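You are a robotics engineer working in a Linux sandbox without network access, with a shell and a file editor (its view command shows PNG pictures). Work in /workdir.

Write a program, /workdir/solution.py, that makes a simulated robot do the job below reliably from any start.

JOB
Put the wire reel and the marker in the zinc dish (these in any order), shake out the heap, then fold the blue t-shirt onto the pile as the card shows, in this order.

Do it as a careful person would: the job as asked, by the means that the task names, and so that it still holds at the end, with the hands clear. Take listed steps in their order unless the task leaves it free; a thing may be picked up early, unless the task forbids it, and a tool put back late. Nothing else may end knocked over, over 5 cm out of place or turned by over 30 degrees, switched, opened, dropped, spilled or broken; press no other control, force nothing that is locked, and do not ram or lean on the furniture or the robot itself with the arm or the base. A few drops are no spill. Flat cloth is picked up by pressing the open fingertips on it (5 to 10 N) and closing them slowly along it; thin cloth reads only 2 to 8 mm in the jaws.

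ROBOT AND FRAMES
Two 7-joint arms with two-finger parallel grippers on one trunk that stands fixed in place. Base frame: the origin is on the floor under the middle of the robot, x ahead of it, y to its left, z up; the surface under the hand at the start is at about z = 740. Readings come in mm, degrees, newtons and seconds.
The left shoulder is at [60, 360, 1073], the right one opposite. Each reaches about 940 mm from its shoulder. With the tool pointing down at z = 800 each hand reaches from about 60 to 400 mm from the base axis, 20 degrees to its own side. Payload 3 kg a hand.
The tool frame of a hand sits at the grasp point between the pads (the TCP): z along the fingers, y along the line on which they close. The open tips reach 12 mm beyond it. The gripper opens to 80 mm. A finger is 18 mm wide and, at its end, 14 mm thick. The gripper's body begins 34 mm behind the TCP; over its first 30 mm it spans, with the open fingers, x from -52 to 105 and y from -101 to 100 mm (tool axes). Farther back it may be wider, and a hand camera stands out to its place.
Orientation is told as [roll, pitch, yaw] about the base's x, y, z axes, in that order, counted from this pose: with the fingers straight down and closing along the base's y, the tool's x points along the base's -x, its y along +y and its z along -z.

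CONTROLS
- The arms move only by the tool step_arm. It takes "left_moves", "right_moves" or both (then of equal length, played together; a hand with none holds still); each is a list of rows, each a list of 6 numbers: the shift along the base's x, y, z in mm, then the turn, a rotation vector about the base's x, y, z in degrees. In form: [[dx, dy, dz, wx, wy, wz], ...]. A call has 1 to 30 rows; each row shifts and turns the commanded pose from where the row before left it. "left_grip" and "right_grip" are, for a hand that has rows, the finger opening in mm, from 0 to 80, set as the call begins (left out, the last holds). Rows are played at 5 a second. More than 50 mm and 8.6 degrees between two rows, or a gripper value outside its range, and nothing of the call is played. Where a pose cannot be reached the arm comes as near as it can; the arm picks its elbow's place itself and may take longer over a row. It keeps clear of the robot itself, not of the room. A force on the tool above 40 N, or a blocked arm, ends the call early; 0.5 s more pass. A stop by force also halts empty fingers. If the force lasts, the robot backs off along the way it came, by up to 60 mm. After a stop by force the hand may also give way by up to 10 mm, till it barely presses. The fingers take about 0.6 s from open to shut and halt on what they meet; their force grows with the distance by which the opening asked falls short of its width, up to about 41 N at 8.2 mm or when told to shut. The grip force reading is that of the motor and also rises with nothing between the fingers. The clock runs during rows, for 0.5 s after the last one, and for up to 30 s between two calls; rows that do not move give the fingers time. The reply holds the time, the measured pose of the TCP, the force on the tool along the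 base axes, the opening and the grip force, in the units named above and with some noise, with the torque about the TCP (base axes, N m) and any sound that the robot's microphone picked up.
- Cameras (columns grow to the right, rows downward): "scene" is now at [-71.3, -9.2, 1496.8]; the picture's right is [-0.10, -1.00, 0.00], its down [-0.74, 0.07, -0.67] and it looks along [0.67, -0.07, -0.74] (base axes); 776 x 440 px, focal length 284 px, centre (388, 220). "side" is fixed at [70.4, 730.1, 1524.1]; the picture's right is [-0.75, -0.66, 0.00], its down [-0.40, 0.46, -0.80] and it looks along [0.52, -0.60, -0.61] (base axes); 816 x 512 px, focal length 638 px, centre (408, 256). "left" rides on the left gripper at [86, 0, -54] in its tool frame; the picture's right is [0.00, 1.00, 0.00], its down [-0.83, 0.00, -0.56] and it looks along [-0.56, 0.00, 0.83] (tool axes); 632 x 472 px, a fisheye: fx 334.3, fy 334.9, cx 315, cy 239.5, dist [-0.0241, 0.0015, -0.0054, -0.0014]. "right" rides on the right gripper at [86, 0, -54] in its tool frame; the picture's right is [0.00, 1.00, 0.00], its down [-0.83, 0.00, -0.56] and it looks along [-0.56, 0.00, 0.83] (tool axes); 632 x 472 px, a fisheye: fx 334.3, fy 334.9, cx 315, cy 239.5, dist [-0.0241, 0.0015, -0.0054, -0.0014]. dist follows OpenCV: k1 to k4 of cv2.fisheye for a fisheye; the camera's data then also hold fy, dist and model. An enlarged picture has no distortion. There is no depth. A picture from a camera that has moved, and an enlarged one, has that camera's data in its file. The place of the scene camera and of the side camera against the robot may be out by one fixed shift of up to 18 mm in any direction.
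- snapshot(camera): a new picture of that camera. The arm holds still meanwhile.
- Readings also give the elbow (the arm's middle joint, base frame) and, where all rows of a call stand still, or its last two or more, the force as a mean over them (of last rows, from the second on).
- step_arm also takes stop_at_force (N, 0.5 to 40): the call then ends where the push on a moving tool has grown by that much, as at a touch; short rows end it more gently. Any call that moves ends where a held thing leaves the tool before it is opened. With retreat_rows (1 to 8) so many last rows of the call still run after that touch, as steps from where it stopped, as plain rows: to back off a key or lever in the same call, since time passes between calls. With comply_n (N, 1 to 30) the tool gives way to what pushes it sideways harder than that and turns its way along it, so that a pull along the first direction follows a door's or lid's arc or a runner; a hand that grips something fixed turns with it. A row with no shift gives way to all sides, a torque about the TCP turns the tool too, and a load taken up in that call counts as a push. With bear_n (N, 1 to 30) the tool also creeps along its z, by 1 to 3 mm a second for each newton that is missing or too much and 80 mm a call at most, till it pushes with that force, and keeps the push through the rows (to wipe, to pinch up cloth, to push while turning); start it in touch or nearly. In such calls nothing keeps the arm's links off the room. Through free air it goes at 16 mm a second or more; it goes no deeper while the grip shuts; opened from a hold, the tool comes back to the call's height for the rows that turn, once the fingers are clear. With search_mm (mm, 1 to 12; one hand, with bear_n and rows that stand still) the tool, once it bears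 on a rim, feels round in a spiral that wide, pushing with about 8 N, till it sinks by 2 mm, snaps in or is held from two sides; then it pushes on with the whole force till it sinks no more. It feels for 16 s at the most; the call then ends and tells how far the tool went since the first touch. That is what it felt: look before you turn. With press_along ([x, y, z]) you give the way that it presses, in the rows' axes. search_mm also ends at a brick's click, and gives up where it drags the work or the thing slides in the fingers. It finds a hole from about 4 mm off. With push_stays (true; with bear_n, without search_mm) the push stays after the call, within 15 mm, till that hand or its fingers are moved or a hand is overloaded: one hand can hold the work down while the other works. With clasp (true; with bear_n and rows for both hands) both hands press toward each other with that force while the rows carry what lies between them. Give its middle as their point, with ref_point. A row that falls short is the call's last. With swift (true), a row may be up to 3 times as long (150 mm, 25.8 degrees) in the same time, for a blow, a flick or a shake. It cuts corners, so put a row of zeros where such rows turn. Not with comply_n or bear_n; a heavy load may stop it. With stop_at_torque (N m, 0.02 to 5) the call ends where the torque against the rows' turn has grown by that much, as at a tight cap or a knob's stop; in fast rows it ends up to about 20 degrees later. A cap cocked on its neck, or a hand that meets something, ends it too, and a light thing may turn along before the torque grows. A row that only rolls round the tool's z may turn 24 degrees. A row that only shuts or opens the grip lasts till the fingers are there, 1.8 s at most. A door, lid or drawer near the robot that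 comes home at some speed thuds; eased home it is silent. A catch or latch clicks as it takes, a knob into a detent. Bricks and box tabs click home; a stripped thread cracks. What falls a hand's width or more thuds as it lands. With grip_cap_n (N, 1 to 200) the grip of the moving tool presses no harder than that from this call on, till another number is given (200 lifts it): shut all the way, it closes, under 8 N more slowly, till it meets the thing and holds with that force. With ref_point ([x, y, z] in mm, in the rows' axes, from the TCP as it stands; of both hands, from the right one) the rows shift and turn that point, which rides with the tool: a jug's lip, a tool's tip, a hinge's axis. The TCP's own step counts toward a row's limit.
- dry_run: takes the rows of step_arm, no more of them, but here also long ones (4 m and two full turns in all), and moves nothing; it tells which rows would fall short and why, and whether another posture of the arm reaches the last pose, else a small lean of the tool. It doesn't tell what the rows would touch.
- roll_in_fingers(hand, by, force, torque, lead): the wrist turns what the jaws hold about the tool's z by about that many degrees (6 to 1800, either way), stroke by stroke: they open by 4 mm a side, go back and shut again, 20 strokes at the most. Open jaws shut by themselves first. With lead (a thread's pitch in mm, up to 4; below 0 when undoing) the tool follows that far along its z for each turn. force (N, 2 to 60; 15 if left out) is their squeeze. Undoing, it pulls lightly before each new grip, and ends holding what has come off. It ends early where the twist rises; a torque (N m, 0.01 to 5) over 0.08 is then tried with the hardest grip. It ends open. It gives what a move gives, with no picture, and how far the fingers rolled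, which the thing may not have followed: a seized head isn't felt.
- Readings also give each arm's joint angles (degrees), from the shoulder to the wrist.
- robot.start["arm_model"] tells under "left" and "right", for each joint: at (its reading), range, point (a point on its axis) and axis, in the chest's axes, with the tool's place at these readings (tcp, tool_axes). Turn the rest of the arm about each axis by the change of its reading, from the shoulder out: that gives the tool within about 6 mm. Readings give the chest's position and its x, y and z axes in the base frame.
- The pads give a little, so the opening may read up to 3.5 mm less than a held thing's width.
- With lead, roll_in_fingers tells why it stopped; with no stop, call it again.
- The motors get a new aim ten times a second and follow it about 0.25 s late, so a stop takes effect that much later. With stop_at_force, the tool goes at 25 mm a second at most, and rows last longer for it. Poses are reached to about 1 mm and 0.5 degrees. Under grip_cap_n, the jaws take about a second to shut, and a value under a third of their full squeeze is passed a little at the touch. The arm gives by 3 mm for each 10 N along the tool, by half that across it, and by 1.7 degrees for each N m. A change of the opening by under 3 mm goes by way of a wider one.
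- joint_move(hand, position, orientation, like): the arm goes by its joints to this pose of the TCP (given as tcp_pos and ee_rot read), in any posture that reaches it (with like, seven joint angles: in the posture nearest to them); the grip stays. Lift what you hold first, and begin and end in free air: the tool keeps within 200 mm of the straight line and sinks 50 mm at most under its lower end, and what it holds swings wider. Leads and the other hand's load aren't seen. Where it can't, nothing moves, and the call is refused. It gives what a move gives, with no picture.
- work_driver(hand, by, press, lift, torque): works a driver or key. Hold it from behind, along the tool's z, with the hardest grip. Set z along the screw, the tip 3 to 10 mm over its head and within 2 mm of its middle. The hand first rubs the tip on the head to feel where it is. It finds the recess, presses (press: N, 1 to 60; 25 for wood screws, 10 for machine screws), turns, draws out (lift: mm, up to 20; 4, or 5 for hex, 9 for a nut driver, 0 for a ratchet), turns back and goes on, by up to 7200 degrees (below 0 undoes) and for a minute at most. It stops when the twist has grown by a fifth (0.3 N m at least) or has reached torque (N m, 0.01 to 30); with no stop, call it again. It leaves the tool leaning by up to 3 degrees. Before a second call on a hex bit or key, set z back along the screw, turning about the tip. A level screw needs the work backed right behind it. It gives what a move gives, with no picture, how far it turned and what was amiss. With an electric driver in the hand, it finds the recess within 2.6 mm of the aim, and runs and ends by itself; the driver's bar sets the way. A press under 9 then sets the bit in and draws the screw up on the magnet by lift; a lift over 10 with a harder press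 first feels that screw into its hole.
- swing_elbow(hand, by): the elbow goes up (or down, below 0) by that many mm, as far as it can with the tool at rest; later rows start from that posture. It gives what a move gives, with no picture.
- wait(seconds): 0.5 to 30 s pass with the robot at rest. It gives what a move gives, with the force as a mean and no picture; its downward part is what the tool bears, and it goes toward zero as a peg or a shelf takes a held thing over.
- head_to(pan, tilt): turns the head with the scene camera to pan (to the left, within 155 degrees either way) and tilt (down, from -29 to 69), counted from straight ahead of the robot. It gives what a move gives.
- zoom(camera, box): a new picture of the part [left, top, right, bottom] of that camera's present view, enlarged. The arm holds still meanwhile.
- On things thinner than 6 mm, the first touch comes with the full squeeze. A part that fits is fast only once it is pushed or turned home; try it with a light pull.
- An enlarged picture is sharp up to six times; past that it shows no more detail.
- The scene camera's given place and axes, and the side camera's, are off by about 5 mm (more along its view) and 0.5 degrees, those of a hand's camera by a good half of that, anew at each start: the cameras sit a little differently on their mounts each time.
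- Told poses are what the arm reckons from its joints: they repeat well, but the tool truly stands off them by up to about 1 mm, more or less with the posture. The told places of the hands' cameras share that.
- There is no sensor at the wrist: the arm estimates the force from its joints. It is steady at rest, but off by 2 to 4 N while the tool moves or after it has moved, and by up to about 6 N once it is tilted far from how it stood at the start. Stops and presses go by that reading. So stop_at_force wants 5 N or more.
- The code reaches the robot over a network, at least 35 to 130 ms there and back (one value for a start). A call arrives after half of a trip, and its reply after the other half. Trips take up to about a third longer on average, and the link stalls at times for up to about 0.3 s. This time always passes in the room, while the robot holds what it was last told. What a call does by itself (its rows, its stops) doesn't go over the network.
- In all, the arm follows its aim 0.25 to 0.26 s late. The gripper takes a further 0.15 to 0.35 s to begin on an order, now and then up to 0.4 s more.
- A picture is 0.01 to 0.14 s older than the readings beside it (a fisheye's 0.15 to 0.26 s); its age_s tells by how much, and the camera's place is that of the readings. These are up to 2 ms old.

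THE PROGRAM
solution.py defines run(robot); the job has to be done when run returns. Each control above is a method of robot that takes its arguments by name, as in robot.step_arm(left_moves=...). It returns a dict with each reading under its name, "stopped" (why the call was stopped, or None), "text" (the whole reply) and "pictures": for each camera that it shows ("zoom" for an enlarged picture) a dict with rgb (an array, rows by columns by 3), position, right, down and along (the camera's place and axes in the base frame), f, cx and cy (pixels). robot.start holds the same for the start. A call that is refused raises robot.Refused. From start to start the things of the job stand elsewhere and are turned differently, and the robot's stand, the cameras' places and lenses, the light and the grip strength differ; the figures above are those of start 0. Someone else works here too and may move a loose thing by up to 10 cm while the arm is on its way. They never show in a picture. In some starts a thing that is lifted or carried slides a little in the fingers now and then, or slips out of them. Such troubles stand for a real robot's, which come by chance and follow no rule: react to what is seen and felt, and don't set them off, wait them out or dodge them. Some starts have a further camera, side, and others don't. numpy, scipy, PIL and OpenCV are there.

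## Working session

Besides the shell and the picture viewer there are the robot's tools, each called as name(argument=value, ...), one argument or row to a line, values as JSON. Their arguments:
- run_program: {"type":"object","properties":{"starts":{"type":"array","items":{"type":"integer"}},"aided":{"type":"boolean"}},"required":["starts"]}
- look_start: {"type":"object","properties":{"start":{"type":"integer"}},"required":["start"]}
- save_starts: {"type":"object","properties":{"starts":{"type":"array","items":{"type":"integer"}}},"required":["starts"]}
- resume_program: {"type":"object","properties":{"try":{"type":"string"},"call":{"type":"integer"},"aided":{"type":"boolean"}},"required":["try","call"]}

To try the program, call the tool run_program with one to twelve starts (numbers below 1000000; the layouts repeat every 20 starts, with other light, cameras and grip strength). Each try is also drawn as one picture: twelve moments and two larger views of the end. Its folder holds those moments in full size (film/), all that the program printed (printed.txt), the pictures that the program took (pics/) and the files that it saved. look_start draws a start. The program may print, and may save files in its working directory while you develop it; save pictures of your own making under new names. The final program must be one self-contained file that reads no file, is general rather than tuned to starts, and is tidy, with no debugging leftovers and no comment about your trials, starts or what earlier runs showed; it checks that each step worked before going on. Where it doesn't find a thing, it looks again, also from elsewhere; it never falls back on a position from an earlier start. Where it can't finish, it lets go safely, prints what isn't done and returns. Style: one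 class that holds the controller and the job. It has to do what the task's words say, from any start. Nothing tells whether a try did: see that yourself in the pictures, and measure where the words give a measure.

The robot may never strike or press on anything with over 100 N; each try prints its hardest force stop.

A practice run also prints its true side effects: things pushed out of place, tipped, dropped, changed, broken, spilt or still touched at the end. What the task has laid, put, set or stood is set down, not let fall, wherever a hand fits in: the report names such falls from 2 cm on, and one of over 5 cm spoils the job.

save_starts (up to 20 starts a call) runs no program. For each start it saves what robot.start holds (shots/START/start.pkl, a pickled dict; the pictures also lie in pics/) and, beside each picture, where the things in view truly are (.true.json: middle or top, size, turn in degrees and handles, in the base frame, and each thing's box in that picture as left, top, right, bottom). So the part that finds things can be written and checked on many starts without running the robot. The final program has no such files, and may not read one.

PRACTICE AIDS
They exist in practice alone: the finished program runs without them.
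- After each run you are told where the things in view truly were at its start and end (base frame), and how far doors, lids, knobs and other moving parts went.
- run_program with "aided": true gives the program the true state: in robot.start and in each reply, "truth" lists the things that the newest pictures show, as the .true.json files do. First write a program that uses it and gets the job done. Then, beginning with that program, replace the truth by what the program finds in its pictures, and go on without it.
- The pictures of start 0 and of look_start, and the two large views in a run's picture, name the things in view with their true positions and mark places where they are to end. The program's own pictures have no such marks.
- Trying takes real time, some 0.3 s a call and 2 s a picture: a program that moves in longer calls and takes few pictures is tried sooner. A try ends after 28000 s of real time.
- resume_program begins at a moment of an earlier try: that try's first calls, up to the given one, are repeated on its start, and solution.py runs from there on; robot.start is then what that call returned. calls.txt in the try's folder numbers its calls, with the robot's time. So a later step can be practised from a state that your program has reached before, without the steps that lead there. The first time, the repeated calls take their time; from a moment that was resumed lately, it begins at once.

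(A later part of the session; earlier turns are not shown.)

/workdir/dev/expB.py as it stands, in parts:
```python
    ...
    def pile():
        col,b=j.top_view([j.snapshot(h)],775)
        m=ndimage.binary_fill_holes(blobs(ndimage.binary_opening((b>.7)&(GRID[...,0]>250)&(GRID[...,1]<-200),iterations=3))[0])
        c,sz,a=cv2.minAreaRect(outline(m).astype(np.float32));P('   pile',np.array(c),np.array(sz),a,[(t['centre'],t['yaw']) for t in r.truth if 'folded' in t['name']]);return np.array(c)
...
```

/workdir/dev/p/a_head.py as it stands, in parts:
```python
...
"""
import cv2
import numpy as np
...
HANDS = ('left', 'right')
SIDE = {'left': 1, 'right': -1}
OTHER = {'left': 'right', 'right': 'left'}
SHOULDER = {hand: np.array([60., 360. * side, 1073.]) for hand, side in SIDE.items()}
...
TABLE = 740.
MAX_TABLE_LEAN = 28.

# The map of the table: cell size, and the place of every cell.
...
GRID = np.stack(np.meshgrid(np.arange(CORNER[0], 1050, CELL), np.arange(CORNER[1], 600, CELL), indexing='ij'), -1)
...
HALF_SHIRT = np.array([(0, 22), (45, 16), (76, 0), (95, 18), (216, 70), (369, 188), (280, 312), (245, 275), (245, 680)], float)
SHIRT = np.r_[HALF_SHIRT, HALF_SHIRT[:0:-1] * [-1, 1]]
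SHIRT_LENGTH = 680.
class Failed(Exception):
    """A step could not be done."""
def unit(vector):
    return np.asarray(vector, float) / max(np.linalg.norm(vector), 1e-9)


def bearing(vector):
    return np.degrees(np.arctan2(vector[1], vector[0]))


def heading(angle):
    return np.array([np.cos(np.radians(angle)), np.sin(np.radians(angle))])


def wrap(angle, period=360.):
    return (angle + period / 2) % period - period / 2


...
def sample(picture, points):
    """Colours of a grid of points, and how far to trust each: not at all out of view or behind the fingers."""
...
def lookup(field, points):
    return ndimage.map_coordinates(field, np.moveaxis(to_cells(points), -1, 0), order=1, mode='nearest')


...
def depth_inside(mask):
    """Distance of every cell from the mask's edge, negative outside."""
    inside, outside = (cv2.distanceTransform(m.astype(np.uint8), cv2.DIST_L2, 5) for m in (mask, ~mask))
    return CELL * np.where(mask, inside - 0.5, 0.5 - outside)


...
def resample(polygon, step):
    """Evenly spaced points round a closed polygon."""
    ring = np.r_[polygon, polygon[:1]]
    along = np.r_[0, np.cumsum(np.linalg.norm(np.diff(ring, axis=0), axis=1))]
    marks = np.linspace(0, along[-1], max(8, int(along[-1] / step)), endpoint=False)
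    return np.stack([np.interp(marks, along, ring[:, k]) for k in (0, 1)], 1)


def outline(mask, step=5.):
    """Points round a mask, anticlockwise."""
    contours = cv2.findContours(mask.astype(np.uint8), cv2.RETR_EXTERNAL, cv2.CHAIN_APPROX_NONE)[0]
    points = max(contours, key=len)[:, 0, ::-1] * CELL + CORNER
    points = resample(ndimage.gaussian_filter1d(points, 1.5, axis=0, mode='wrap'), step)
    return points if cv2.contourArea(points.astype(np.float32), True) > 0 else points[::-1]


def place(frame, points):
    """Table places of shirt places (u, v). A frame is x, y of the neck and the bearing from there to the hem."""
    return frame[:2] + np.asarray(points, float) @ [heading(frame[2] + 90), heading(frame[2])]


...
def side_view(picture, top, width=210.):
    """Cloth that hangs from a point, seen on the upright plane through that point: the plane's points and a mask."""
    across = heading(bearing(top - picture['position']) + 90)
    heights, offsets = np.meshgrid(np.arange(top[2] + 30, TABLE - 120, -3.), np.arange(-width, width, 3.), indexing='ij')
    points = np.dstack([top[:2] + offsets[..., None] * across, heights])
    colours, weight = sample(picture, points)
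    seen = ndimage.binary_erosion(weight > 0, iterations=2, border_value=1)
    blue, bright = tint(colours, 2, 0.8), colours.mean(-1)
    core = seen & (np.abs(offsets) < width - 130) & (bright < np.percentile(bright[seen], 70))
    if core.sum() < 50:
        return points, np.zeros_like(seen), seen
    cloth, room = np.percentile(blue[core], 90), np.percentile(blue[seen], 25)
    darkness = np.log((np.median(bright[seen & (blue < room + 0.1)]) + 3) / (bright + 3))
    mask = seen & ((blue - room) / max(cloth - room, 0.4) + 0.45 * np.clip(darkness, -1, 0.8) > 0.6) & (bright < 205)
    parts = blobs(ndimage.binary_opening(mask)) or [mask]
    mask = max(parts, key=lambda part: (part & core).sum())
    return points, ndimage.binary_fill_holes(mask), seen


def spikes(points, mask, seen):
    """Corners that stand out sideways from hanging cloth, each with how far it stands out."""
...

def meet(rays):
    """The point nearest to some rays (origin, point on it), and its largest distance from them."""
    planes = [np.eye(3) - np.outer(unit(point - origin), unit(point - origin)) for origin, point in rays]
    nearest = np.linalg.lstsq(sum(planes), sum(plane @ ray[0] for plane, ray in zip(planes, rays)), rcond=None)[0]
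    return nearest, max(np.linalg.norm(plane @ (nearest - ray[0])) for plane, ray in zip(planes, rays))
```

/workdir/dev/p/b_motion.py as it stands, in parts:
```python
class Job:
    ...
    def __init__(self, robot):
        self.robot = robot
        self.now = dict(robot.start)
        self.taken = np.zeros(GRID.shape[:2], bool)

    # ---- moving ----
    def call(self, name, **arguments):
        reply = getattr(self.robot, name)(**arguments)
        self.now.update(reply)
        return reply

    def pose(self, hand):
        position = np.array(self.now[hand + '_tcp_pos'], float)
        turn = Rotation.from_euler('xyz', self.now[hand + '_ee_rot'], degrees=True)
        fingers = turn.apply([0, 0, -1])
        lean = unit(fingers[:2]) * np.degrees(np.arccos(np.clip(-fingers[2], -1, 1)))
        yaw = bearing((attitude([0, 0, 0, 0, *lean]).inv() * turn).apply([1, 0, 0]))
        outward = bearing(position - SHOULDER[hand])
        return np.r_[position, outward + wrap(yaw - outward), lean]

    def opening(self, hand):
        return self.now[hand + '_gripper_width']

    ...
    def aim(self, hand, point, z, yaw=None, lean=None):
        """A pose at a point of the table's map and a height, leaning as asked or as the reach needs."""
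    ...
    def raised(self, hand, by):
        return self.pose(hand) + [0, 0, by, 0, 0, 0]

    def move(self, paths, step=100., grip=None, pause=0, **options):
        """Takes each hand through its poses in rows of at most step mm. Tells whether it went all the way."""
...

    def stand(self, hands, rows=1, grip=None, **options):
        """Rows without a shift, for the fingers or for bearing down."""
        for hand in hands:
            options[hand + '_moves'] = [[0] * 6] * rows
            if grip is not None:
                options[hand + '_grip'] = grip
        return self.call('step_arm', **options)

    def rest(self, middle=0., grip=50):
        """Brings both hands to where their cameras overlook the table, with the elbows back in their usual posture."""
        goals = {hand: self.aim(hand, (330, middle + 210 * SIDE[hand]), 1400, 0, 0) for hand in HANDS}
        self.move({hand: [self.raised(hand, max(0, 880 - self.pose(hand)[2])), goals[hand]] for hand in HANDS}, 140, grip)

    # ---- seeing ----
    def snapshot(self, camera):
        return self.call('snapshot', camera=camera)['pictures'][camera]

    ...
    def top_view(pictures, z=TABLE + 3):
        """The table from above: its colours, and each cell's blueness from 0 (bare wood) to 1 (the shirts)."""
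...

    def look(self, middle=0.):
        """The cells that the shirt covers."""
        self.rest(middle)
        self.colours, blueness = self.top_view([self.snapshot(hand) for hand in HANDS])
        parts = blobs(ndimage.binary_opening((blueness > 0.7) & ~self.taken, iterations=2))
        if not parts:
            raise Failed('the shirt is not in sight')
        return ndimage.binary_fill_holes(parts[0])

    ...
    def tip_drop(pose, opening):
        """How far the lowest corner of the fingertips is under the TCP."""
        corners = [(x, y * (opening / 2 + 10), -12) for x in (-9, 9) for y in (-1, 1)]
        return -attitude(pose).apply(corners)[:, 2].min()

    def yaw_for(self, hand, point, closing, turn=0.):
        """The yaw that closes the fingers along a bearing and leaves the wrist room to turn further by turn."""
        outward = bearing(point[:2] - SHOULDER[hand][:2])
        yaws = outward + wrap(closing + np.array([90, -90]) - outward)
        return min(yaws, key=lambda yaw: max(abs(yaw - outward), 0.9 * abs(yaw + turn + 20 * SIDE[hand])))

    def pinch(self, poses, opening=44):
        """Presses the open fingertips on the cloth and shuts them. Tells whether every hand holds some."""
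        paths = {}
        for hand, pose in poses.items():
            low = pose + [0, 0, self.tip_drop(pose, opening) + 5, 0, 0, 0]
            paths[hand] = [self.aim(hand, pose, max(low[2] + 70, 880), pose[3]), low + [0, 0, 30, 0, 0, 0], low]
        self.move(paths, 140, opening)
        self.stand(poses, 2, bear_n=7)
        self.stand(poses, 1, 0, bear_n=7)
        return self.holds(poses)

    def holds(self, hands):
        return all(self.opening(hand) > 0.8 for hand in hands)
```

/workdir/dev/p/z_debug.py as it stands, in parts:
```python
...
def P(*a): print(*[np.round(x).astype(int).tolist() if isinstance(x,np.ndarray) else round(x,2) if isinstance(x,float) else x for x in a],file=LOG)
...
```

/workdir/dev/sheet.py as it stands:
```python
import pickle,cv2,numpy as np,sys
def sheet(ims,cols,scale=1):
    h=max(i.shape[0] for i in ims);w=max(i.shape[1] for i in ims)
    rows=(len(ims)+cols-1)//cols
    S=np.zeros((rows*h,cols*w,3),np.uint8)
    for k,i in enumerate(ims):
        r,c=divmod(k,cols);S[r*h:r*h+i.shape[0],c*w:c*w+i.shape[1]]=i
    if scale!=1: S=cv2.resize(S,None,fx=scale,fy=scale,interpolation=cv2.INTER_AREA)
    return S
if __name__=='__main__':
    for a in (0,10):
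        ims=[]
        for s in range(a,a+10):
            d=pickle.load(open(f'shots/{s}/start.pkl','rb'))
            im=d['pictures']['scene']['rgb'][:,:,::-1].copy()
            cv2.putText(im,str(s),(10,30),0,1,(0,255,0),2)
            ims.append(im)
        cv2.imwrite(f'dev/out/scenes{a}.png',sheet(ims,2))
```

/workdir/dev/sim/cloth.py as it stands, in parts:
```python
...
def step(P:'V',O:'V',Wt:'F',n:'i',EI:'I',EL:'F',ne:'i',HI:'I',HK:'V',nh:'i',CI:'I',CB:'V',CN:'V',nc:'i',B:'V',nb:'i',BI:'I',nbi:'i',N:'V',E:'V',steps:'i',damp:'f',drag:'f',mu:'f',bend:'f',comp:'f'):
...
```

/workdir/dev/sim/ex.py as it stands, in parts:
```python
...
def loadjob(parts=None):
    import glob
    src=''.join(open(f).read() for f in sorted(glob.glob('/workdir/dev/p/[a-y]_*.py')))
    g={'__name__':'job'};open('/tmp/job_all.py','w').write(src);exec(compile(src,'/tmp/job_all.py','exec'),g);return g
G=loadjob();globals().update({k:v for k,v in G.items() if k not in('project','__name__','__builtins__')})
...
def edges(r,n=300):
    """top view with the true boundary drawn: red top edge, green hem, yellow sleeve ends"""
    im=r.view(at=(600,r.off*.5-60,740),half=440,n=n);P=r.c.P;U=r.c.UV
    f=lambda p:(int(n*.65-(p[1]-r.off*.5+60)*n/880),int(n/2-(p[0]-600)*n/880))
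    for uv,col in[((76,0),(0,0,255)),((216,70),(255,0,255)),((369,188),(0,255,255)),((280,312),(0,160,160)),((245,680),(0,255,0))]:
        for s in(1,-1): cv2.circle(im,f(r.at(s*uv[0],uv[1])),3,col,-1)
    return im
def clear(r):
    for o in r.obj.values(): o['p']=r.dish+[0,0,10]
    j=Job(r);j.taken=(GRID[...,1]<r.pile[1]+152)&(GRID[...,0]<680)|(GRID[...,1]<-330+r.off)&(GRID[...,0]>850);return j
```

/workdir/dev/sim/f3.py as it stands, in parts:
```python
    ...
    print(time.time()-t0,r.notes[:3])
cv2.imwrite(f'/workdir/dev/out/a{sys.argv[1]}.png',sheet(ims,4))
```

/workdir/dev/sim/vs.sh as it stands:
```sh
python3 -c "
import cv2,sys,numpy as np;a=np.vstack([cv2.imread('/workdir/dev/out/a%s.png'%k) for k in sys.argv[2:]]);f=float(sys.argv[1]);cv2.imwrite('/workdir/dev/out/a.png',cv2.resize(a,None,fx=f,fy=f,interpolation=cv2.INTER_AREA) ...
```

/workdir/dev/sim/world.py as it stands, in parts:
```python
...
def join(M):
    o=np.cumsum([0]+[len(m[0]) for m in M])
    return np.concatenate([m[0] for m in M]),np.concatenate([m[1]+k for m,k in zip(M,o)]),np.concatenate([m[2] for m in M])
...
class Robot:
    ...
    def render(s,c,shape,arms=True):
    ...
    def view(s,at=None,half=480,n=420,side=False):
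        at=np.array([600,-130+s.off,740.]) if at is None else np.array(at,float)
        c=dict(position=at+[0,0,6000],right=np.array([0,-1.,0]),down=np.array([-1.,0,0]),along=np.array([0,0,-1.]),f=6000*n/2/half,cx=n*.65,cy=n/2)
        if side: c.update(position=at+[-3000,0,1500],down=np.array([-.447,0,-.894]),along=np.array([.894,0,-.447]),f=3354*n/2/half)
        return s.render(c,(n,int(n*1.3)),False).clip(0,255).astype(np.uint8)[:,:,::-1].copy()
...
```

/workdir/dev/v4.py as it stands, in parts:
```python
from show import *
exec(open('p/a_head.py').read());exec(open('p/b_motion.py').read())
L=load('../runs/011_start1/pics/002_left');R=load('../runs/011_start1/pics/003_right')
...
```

```bash
cd /workdir/dev; python3 - <<'E'
f='p/a_head.py';s=open(f).read()
s=s.replace('''MAX_TABLE_LEAN = 28.
''','''TABLE_EDGE = 245.
MAX_TABLE_LEAN = 28.
HANG_X = 540.
''')
s=s.replace('''"""Cloth that hangs from a point, seen on the upright plane through that point: the plane's points and a mask."""''','''"""Cloth that hangs from a point, seen on the upright plane through it: points, cloth mask, mask of what is in view."""''')
s=s.replace('''def meet(rays):''','''def lowest(points, mask, seen):
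    """The lowest point of hanging cloth."""
    rows = np.flatnonzero(mask.any(1))[-3:]
    if not len(rows):
        raise Failed('the hanging shirt is not in sight')
    return points[rows][mask[rows]].mean(0)


def print_mask(colours, cloth):
    """Where the light print shows on the dark cloth."""
    red = cv2.GaussianBlur(colours[..., 0], (0, 0), 1.)
    around = ndimage.median_filter(red[::4, ::4], 9).repeat(4, 0).repeat(4, 1)[:red.shape[0], :red.shape[1]]
    return ndimage.binary_erosion(cloth, iterations=5) & (red > 1.5 * around + 8)


def fit_shirt(mask, guess, part=lambda u, v: v >= 0):
    """The frame in which a part of the flat shirt's outline fits the mask best, and how far off that part is then."""
    depth = depth_inside(mask)
    rim = resample(SHIRT, 8.)
    rim = rim[part(*rim.T)]

    def misses(frame):
        points = place(frame, rim)
        return np.where(points[:, 0] > TABLE_EDGE + 8, lookup(depth, points), 5.)

    starts = [guess + [dx, dy, turn] for dx in (-25, 25) for dy in (-40, 0, 40) for turn in (-10, 0, 10)]
    best = min((optimize.least_squares(misses, start, loss='cauchy', f_scale=5., x_scale=[1, 1, 0.2], max_nfev=30)
                for start in starts), key=lambda result: result.cost)
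    return best.x, np.percentile(np.abs(best.fun), 80)


def meet(rays):''')
open(f,'w').write(s)
f='p/b_motion.py';s=open(f).read()
s=s.replace('''    def stand(self''','''    def carry(self, paths, step=100., **options):
        """A move during which the shirt has to stay in the hands that hold it."""
        holding = [hand for hand in HANDS if self.holds([hand])]
        if not self.move(paths, step, **options) or not self.holds(holding):
            raise Failed('the shirt slipped out or the hand met something')

    def stand(self''')
s=s.replace('''    def rest(self, middle=0., grip=50):
        """Brings both hands to where their cameras overlook the table, with the elbows back in their usual posture."""
        goals = {hand: self.aim(hand, (330, middle + 210 * SIDE[hand]), 1400, 0, 0) for hand in HANDS}
        self.move({hand: [self.raised(hand, max(0, 880 - self.pose(hand)[2])), goals[hand]] for hand in HANDS}, 140, grip)
''','''    def rest(self):
        """Brings both hands to where their cameras overlook the table."""
        goals = {hand: self.aim(hand, (330, self.lane + 210 * SIDE[hand]), 1400, 0, 0) for hand in HANDS}
        self.move({hand: [self.raised(hand, max(0, 880 - self.pose(hand)[2])), goals[hand]] for hand in HANDS}, 140, 50, pause=1)
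''')
s=s.replace('''        self.taken = np.zeros(GRID.shape[:2], bool)
''','''        self.lane = 0.  # y of the strip of table in which the shirt is worked on
        self.taken = GRID[..., 0] < TABLE_EDGE  # cells in which the shirt is not looked for
''')
s=s.replace('''    def look(self, middle=0.):
        """The cells that the shirt covers."""
        self.rest(middle)
        self.colours, blueness = self.top_view([self.snapshot(hand) for hand in HANDS])
''','''    def look(self, z=TABLE + 3):
        """The cells that the shirt covers."""
        self.rest()
        self.colours, blueness = self.top_view([self.snapshot(hand) for hand in HANDS], z)
''')
s=s.replace("self.tip_drop(pose, opening) + 5, 0","self.tip_drop(pose, opening) + 8, 0")
s=s.replace('''        return all(self.opening(hand) > 0.8 for hand in hands)''','''        return all(0.8 < self.opening(hand) < 27 for hand in hands)

    def let_go(self, hands, opening=40):
        """Opens the fingers and draws them out of the cloth."""
        self.stand(hands, 1, opening)
        self.move({hand: [self.aim(hand, self.pose(hand), self.pose(hand)[2] + 90)] for hand in hands})
''')
open(f,'w').write(s)
E
cat > p/d_unfold.py <<'E'

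    # ---- shaking out ----

    def hang_pose(self, hand, z, turn=0.):
        point = np.array([HANG_X, self.lane])
        return self.aim(hand, point, z, bearing(point - SHOULDER[hand][:2]) + turn)

    @staticmethod
    def facing(point, angle, distance, lean=66.):
        """A pose that points at a point along a bearing. At this lean the hand's camera looks about level."""
        return np.r_[point[:2] - distance * heading(angle), point[2], angle, lean * heading(angle)]

    def side_picture(self, hand, z, angle):
        """A level picture of the hanging shirt by the free hand."""
        self.carry({hand: [self.facing([HANG_X, self.lane, z + 55], -angle * SIDE[hand], 290)]}, 120, grip=80, pause=1)
        return self.snapshot(hand)

    def shake(self, hands, by=110.):
        self.carry({hand: [self.raised(hand, -by), self.raised(hand, -by), self.pose(hand), self.pose(hand)] * 2 for hand in hands}, 140)

    def grab_heap(self, hand):
        """Takes hold of the shirt anywhere."""
        for z in (850, 805, None, None):
            depth = depth_inside(self.look(z - 60 if z else TABLE))
            point = GRID[depth > 0.7 * depth.max()].mean(0)
            point = GRID[depth > 0.5 * depth.max()][np.linalg.norm(GRID[depth > 0.5 * depth.max()] - point, axis=1).argmin()]
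            yaw = self.yaw_for(hand, point, 90)
            if z:
                self.move({hand: [self.aim(hand, point, 980, yaw), self.aim(hand, point, z, yaw)]}, 120, 80)
                self.stand([hand], 1, 0)
            else:
                self.pinch({hand: self.aim(hand, point, TABLE, yaw)}, 70)
            if self.holds([hand]):
                return
        raise Failed('the shirt could not be picked up')

    def take_lowest(self, holder):
        """Passes the hanging shirt to the other hand by its lowest point, which is a sleeve or a corner of the hem."""
        taker = OTHER[holder]
        waiting = self.facing([HANG_X, self.lane, 1080], -70 * SIDE[taker], 290)
        self.carry({holder: [self.aim(holder, self.pose(holder), max(1000, self.pose(holder)[2])), self.hang_pose(holder, 1500)],
                    taker: [waiting]}, grip={taker: 80})
        for _ in range(3):
            bottom = lowest(*side_view(self.snapshot('scene'), self.pose(holder)[:3]))
            if bottom[2] < 900 and self.pose(holder)[2] < 1650:
                self.carry({holder: [self.hang_pose(holder, 1660)]})
                bottom = lowest(*side_view(self.snapshot('scene'), self.pose(holder)[:3]))
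            pictures = [self.side_picture(taker, max(bottom[2], 880), angle) for angle in (65, 105)]
            bottom = meet([(picture['position'], lowest(*side_view(picture, self.pose(holder)[:3]))) for picture in pictures])[0]
            bottom = np.r_[np.clip(bottom[:2], self.pose(holder)[:2] - 140, self.pose(holder)[:2] + 140), max(bottom[2] + 28, 880)]
            angle = -95 * SIDE[taker]
            self.carry({taker: [self.facing(bottom, angle, 130, 80), self.facing(bottom, angle, -12, 80)]})
            self.stand([taker], 1, 0)
            if self.holds([taker]):
                break
            self.move({taker: [self.facing(bottom, angle, 200, 80)]}, grip=80)
        else:
            raise Failed('the lowest point of the shirt could not be grasped')
        aside = bottom[:2] + [-20, 240 * SIDE[holder]]
        self.carry({holder: [self.aim(holder, aside, max(bottom[2] + 60, 960))]})
        self.stand([holder], 1, 80)
        self.carry({holder: [self.aim(holder, aside + [-100, 70 * SIDE[holder]], 1080)] * 2,
                    taker: [self.hang_pose(taker, 1200), self.hang_pose(taker, 1620)]})
        self.shake([taker])
        return taker

    def find_neck(self, holder):
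        """The lower of the collar's two corners, where they stand out of the shirt that hangs by a sleeve."""
        top = self.pose(holder)[:3]
        pictures = [self.snapshot('scene')] + [self.side_picture(OTHER[holder], top[2] - 300, angle) for angle in (54, 86, 118)]
        sightings = [(picture['position'], point, rise) for picture in pictures
                     for point, rise in spikes(*side_view(picture, top)) if 200 < top[2] - point[2] < 520 and rise < 45]
        found = [(rise, point) for _, point, rise in sightings if rise > 11]
        for first, second in combinations(sightings, 2):
            if first[0] is not second[0]:
                point, miss = meet([first[:2], second[:2]])
                if miss < 13:
                    found.append((first[2] + second[2] + 15 - miss, point))
        found = [(score + 0.12 * (top[2] - point[2]), point) for score, point in found
                 if 240 < top[2] - point[2] < 490 and 25 < np.linalg.norm((point - top)[:2]) < 170]
        return max(found, key=lambda candidate: candidate[0])[1] if found else None

    def take_neck(self, holder):
        """Grasps the collar with the free hand, turning the hanging shirt till it can. Gives the span held, or None."""
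        taker, turned = OTHER[holder], 0.
        self.carry({holder: [self.hang_pose(holder, 1410)]}, 60)
        for _ in range(4):
            point, top = self.find_neck(holder), self.pose(holder)[:3]
            off = 70. if point is None else wrap(-65 * SIDE[taker] - bearing(top - point))
            if point is not None and abs(off) < 100:
                angle = -65 * SIDE[taker] - np.clip(off, -70, 70)
                now = self.pose(taker)[3]
                self.carry({taker: [self.facing([*top[:2], point[2]], (now + angle) / 2, 270, 75), self.facing(point, angle, 110, 75)]}, 120)
                self.carry({taker: [self.facing(point, angle, -18, 75)]}, 50)
                self.stand([taker], 1, 0)
                if self.holds([taker]):
                    return np.linalg.norm(point - top)
                self.move({taker: [self.facing(point, angle, 190, 75)]}, grip=80)
                continue
            wanted = wrap(turned + off)
            turned = np.clip(wanted, -135, 135) if abs(wanted - np.clip(wanted, -135, 135) - off) > 30 else -turned
            self.carry({holder: [self.raised(holder, 60), self.hang_pose(holder, 1470, turned), self.hang_pose(holder, 1410, turned)]})
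        return None

    def spread(self, span, z=1420.):
        """Holds the shirt up between the hands, square to the robot."""
        left, right = (self.pose(hand) for hand in HANDS)
        turn = wrap(90 - bearing(left - right)) if np.linalg.norm((left - right)[:2]) > 200 else 0.
        paths = {}
        for hand, pose in zip(HANDS, (left, right)):
            yaw = SIDE[hand] * np.clip(SIDE[hand] * (pose[3] + turn), -110, 10)
            paths[hand] = [self.aim(hand, pose, pose[2] + 110) if pose[2] < 850 else pose,
                           self.aim(hand, (HANG_X, self.lane + SIDE[hand] * span / 2), z, yaw)]
        self.carry(paths)

    def front_view(self):
        left, right = (self.pose(hand)[:3] for hand in HANDS)
        picture = self.snapshot('scene')
        points, mask, _ = side_view(picture, (left + right) / 2, (left - right)[1] / 2 + 70)
        return points, mask, sample(picture, points)[0]

    def tighten(self, widest):
        """Widens the hold by as much as the upper edge sags."""
        for _ in range(3):
            points, mask, _ = self.front_view()
            span, middle = self.pose('left')[1] - self.pose('right')[1], mask.shape[1] // 2
            sag = self.pose('left')[2] - np.median(points[mask[:, middle - 15:middle + 15].argmax(0), 0, 2]) - 15
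            wider = min(widest, np.hypot(span, 2 * max(sag, 0)))
            if wider < span + 6:
                return
            self.spread(wider)

    def lay(self, length, start, end, lead=0.45, surface=TABLE, hover=22.):
        """Lays the hanging shirt down from its lower end on, the hands going from x = start to x = end, at first faster than they sink."""
        def at(x, z):
            return {hand: self.aim(hand, (x, self.pose(hand)[1]), z) for hand in HANDS}

        top = surface + length + 25
        self.carry({hand: [pose] for hand, pose in at(start, top).items()}, 70, pause=2)
        way = [at(start + (end - start) * (t + lead * t * (1 - t)), top + (surface + hover - top) * t) for t in np.linspace(0, 1, 15)[1:]]
        self.carry({hand: [poses[hand] for poses in way] for hand in HANDS}, 120)

    def pinch_pair(self, points, closings):
        """Pinches the lying shirt with both hands, each at its point and closing along its bearing."""
        turn = wrap(90 - bearing(points['left'] - points['right']))
        poses = {hand: self.aim(hand, points[hand], TABLE, self.yaw_for(hand, points[hand], closings[hand], turn)) for hand in HANDS}
        if self.pinch(poses):
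            return True
        self.let_go(HANDS)
        return False

    def swap_hands(self):
        """Turns the shirt half round: lays the held edge down pointing away from the robot and takes it up the other way."""
        span = self.pose('left')[1] - self.pose('right')[1]
        ends = {'left': np.array([285., 0]), 'right': np.array([285 + min(span, 450), 0])}
        turns = [(30, -60, 1300), (65, -130, 1080), (80, -110, 900), (90, 0, TABLE + 22)]
        middle, half = (ends['left'] + ends['right']) / 2, (ends['right'] - ends['left'])[0] / 2
        self.carry({hand: [self.aim(hand, middle + [0, y] + SIDE[hand] * half * heading(90 + turn), z, self.pose(hand)[3] + turn)
                           for turn, y, z in turns] for hand in HANDS}, 70)
        self.let_go(HANDS)
        self.rest()
        if not self.pinch_pair({hand: ends[OTHER[hand]] for hand in HANDS}, {'left': 45, 'right': -45}):
            raise Failed('the hem could not be taken up again')
        self.carry({hand: [self.aim(hand, middle + SIDE[hand] * half * heading(turn), z, self.pose(hand)[3] + turn)
                           for turn, z in ((0, 880), (45, 1150))] for hand in HANDS})
        self.spread(span)

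    def open_by_collar(self):
        """Shakes the shirt out and lays it down by its upper edge, so that the hem comes to lie open at the far side."""
        self.call('head_to', pan=0, tilt=25)
        if self.holds(HANDS):
            self.let_go(['left'], 80)
        holder = next((hand for hand in HANDS if self.holds([hand])), None)
        if holder is None:
            holder = self.first
            self.grab_heap(holder)
        for _ in range(5):
            holder = self.take_lowest(holder)
            span = self.take_neck(holder)
            if span:
                break
        else:
            raise Failed('the collar was not found')
        self.spread(span - 10, 1500)
        self.shake(HANDS)
        self.lay(720, 900, 290, 0.7, hover=50)
        self.let_go(HANDS)
        return self.open_by_hem

    def open_by_hem(self):
        """Lays the shirt down by the corners of its hem, print up, so that the collar comes to lie open at the far side."""
        for inset in (20, 32, 26):
            mask = self.look()
            rim = outline(mask)
            corners = {hand: rim[np.argmax(rim @ [1, 0.7 * SIDE[hand]])] for hand in HANDS}
            inward = {hand: unit(GRID[mask & (np.linalg.norm(GRID - corner, axis=-1) < 70)].mean(0) - corner) for hand, corner in corners.items()}
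            points = {hand: corners[hand] + inset * inward[hand] for hand in HANDS}
            span = np.linalg.norm(points['left'] - points['right'])
            if not 220 < span < 520:
                raise Failed('the hem does not lie open')
            if self.pinch_pair(points, {hand: bearing(inward[hand]) for hand in HANDS}):
                break
        else:
            raise Failed('the hem could not be pinched')
        self.spread(span)
        self.tighten(465)
        self.shake(HANDS)
        _, mask, colours = self.front_view()
        if print_mask(colours, mask).sum() > 60:
            self.swap_hands()
        if self.away:
            self.lay(520, 200, 920, 0.5, hover=45)
        else:
            self.lay(670, 900, 260, 0.6, hover=30)
        self.let_go(HANDS)
        return self.open_by_shoulders

    def open_by_shoulders(self):
        """Lays the shirt down by its shoulders, face down and with the collar toward the robot."""
        for inset in (14, 24, 19):
            mask = self.look()
            cells = GRID[mask]
            way = 1 if self.away else -1
            end = way * (way * cells[:, 0]).min()
            guess = np.array([end, cells[np.abs(cells[:, 0] - end) < 60, 1].mean(), 90 - 90 * way])
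            frame, miss = fit_shirt(mask, guess, lambda u, v: (v < 70) | ((v > 290) & (v < 420)))
            points = {hand: place(frame, [way * SIDE[hand] * self.hold_u, np.interp(self.hold_u, *HALF_SHIRT[2:6].T) + inset]) for hand in HANDS}
            P('   collar', frame, miss, print_mask(self.colours, mask).sum())
            if self.pinch_pair(points, {hand: frame[2] - 23 * way * SIDE[hand] for hand in HANDS}):
                break
        else:
            raise Failed('the shoulders could not be pinched')
        self.spread(2 * self.hold_u)
        self.shake(HANDS)
        self.snapshot('scene')
        below = np.interp(self.hold_u, *HALF_SHIRT[2:6].T) + inset
        self.lay(SHIRT_LENGTH - below, 940, 195 + below)
        self.let_go(HANDS)
        return None
E
sed -i 's/^import cv2$/from itertools import combinations\n\nimport cv2/' p/a_head.py
cd sim; python3 - <<'E'
s=open('ex.py').read()
s=s.replace("g={'__name__':'job'}","g={'__name__':'job','P':lambda *a:print(*[np.round(x).astype(int).tolist() if isinstance(x,np.ndarray) else round(x,1) if isinstance(x,float) else x for x in a])}")
s=s.replace("j.taken=(GRID","j.lane=min(0,max(-70,r.pile[1]+140+515));j.taken|=(GRID")
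open('ex.py','w').write(s)
E
cat > u1.py <<'E'
from ex import *
import traceback
ims=[]
for st in map(int,sys.argv[2:]):
    t0=time.time();os.makedirs(f'/tmp/p{st}',exist_ok=True);os.system(f'rm -f /tmp/p{st}/*');r=Robot(st,c=18,out=f'/tmp/p{st}');j=clear(r);j.first=HANDS[st%2];j.away=st%4>1;j.hold_u=190;step=j.open_by_collar;row=[]
    try:
        while step:
            n=step.__name__;step=step();row.append(edges(r,220));print(st,n,round(r.t),r.notes[:4]);r.notes.clear()
    except Failed as e: print(st,n,'FAILED',e,round(r.t),r.notes[:4]);row.append(edges(r,220))
    ims+=(row+[row[0]*0]*3)[:3];print(round(time.time()-t0),'s')
cv2.imwrite(f'/workdir/dev/out/a{sys.argv[1]}.png',sheet(ims,6))
E
export OMP_NUM_THREADS=1; python3 u1.py 1 1 2 > /tmp/o1 2>&1 & python3 u1.py 2 3 4 >/tmp/o2 2>&1; wait; cat /tmp/o1 /tmp/o2 | cut -c1-400; sh vs.sh 1 1 2
```

```text
1 open_by_collar FAILED the lowest point of the shirt could not be grasped 123 ['right hand out of reach: row 3 short by 89 mm at [ 256. -153. 1037.] q[  6. -64.  81. 154. 164. -17. -92.]', 'right hand out of reach: row 3 short by 83 mm at [ 520. -289. 1165.] q[  96.  -81.  -62.  138.  124.  -26. -192.]', 'right hand out of reach: row 1 short by 51 mm at [ 538. -227. 1142.] q[  97.  -65.  -68.  13
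18 s
2 open_by_collar FAILED the lowest point of the shirt could not be grasped 40 []
7 s
3 open_by_collar 60 ['left hand out of reach: row 2 short by 4 mm at [ 540.   -0. 1470.] q[ 44.  25. -16.  26.  10. 111.  18.]', 'left hand out of reach: row 6 short by 9 mm at [ 900.  183. 1485.] q[12. 53. -1. 21.  2. 14. 21.]', 'right hand out of reach: row 6 short by 9 mm at [ 900. -183. 1485.] q[  9.  53.  10.  21. -12.  14. -13.]', 'left hand out of reach: row 12 short by 281 mm at [377. 184.
3 open_by_hem FAILED the shirt slipped out or the hand met something 81 ['HIT right 81 [ 920. -134.  808.]']
17 s
4 open_by_collar FAILED the lowest point of the shirt could not be grasped 42 []
7 s
```

```bash
cd /workdir/dev/sim; cat >> ex.py <<'E'
class Trace:
    """prints calls and keeps a film"""
    def __init__(s,r,verbose=1): s.r=r;s.start=r.start;s.Refused=Refused;s.v=verbose;s.film=[];s.n=0
    def __getattr__(s,name):
        def f(**k):
            r=s.r;n0=len(r.notes);o=getattr(r,name)(**k);s.n+=1;fr=sys._getframe(1);st=[]
            while fr and len(st)<2:
                if fr.f_code.co_name not in('call','move','carry','stand','snapshot','<listcomp>','<dictcomp>','<module>'): st.append(fr.f_code.co_name)
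                fr=fr.f_back
            hs=[h for h in HS if h+'_moves' in k];I=lambda v:','.join('%d'%round(x) for x in v)
            if hs and (s.v or len(r.notes)>n0):
                print(f'#{s.n} {r.t:.0f} {"<".join(st)}',*[f"{h[0]}:{I(r.p[h])}"+(f" [{I(r.c.UV[r.pin[h][0],:2].mean(0))}]" if r.pin[h] is not None else '') for h in hs],*r.notes[n0:][:2])
            if hs and s.v:
                c=dict(position=np.array([1040,420,1560.]),f=150,cx=100,cy=100);c['along']=unit([420,-30,1120]-c['position']);c['right']=unit(np.cross(c['along'],[0,0,1]));c['down']=np.cross(c['along'],c['right'])
                im=r.render(c,(200,200)).clip(0,255).astype(np.uint8)[:,:,::-1].copy();cv2.putText(im,str(s.n),(3,14),0,.5,(0,255,0),1);s.film.append(im)
            return o
        return f
E
cat > u1.py <<'E'
from ex import *
ims=[];V=int(os.environ.get('V',0))
for st in map(int,sys.argv[2:]):
    t0=time.time();os.makedirs(f'/tmp/p{st}',exist_ok=True);os.system(f'rm -f /tmp/p{st}/*');r=Robot(st,c=18,out=f'/tmp/p{st}');j=clear(r);j.robot=T=Trace(r,V);j.first=HANDS[st%2];j.away=st%4>1;j.hold_u=190;step=j.open_by_collar;row=[]
    try:
        while step:
            n=step.__name__;step=step();row.append(edges(r,220));print(st,n,round(r.t))
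    except Failed as e: print(st,n,'FAILED',e,round(r.t));row.append(edges(r,220))
    ims+=(row+[row[0]*0]*3)[:3];print(round(time.time()-t0),'s')
cv2.imwrite(f'/workdir/dev/out/a{sys.argv[1]}.png',sheet(T.film[:27],9) if V else sheet(ims,6))
E
export OMP_NUM_THREADS=1; V=1 python3 u1.py 1 2 | cut -c1-200; sh vs.sh 1 1
```

```text
#2 3 rest<look l:330,210,1400 r:330,-210,1400
#5 5 grab_heap<open_by_collar l:517,-38,850
#6 6 grab_heap<open_by_collar l:517,-38,850 [222,245]
#7 9 take_lowest<open_by_collar l:540,0,1500 [222,245] r:441,-272,1080
#9 10 side_picture<take_lowest r:417,-263,1001
#11 12 side_picture<take_lowest r:615,-280,1001
#13 14 take_lowest<open_by_collar r:399,-80,882
#14 15 take_lowest<open_by_collar r:399,-80,882
#15 17 take_lowest<open_by_collar r:417,-291,882
#17 20 side_picture<take_lowest r:417,-263,1013
#19 22 side_picture<take_lowest r:615,-280,1013
#21 25 take_lowest<open_by_collar r:399,-85,890
#22 26 take_lowest<open_by_collar r:399,-85,890
#23 29 take_lowest<open_by_collar r:417,-296,890
#25 31 side_picture<take_lowest r:417,-263,1016
#27 34 side_picture<take_lowest r:615,-280,1016
#29 37 take_lowest<open_by_collar r:399,-82,891
#30 38 take_lowest<open_by_collar r:399,-82,891
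#31 40 take_lowest<open_by_collar r:417,-293,891
2 open_by_collar FAILED the lowest point of the shirt could not be grasped 40
7 s
```

View /workdir/dev/out/a.png

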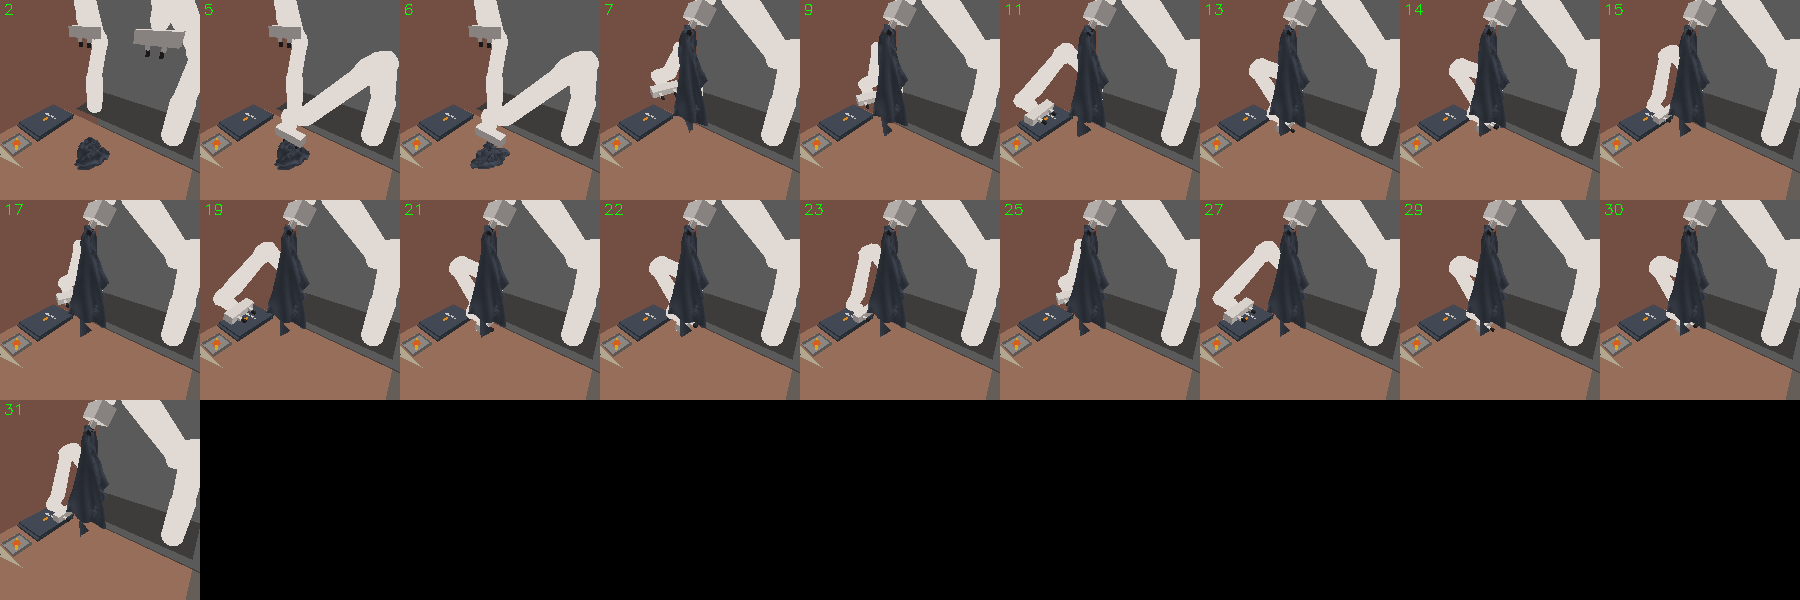

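```bash
cd /workdir/dev/sim; cat >> ex.py <<'E'
SV=[];_sv=G['side_view']
def side_view_spy(picture,top,width=210.):
    P_,m,seen=_sv(picture,top,width);im=(255*(sample(picture,P_)[0][:,:,::-1]/255.)**.65).astype(np.uint8).copy()
    cv2.drawContours(im,cv2.findContours(m.astype(np.uint8),0,1)[0],-1,(0,255,0),1)
    for p,w in spikes(P_,m,seen):
        i,j=np.unravel_index(np.linalg.norm(P_-p,axis=2).argmin(),m.shape);cv2.circle(im,(int(j),int(i)),4,(0,0,255),1);cv2.putText(im,'%d'%w,(int(j)+5,int(i)),0,.4,(0,255,255),1)
    SV.append(im[:300,:200]);return P_,m,seen
G['side_view']=side_view_spy
E
echo "if SV: cv2.imwrite('/workdir/dev/out/sv.png',sheet(SV[:24],12))" >> u1.py
export OMP_NUM_THREADS=1; python3 u1.py 1 2 4| cut -c1-200
```

```text
2 open_by_collar FAILED the lowest point of the shirt could not be grasped 40
7 s
4 open_by_collar FAILED the lowest point of the shirt could not be grasped 42
6 s
```

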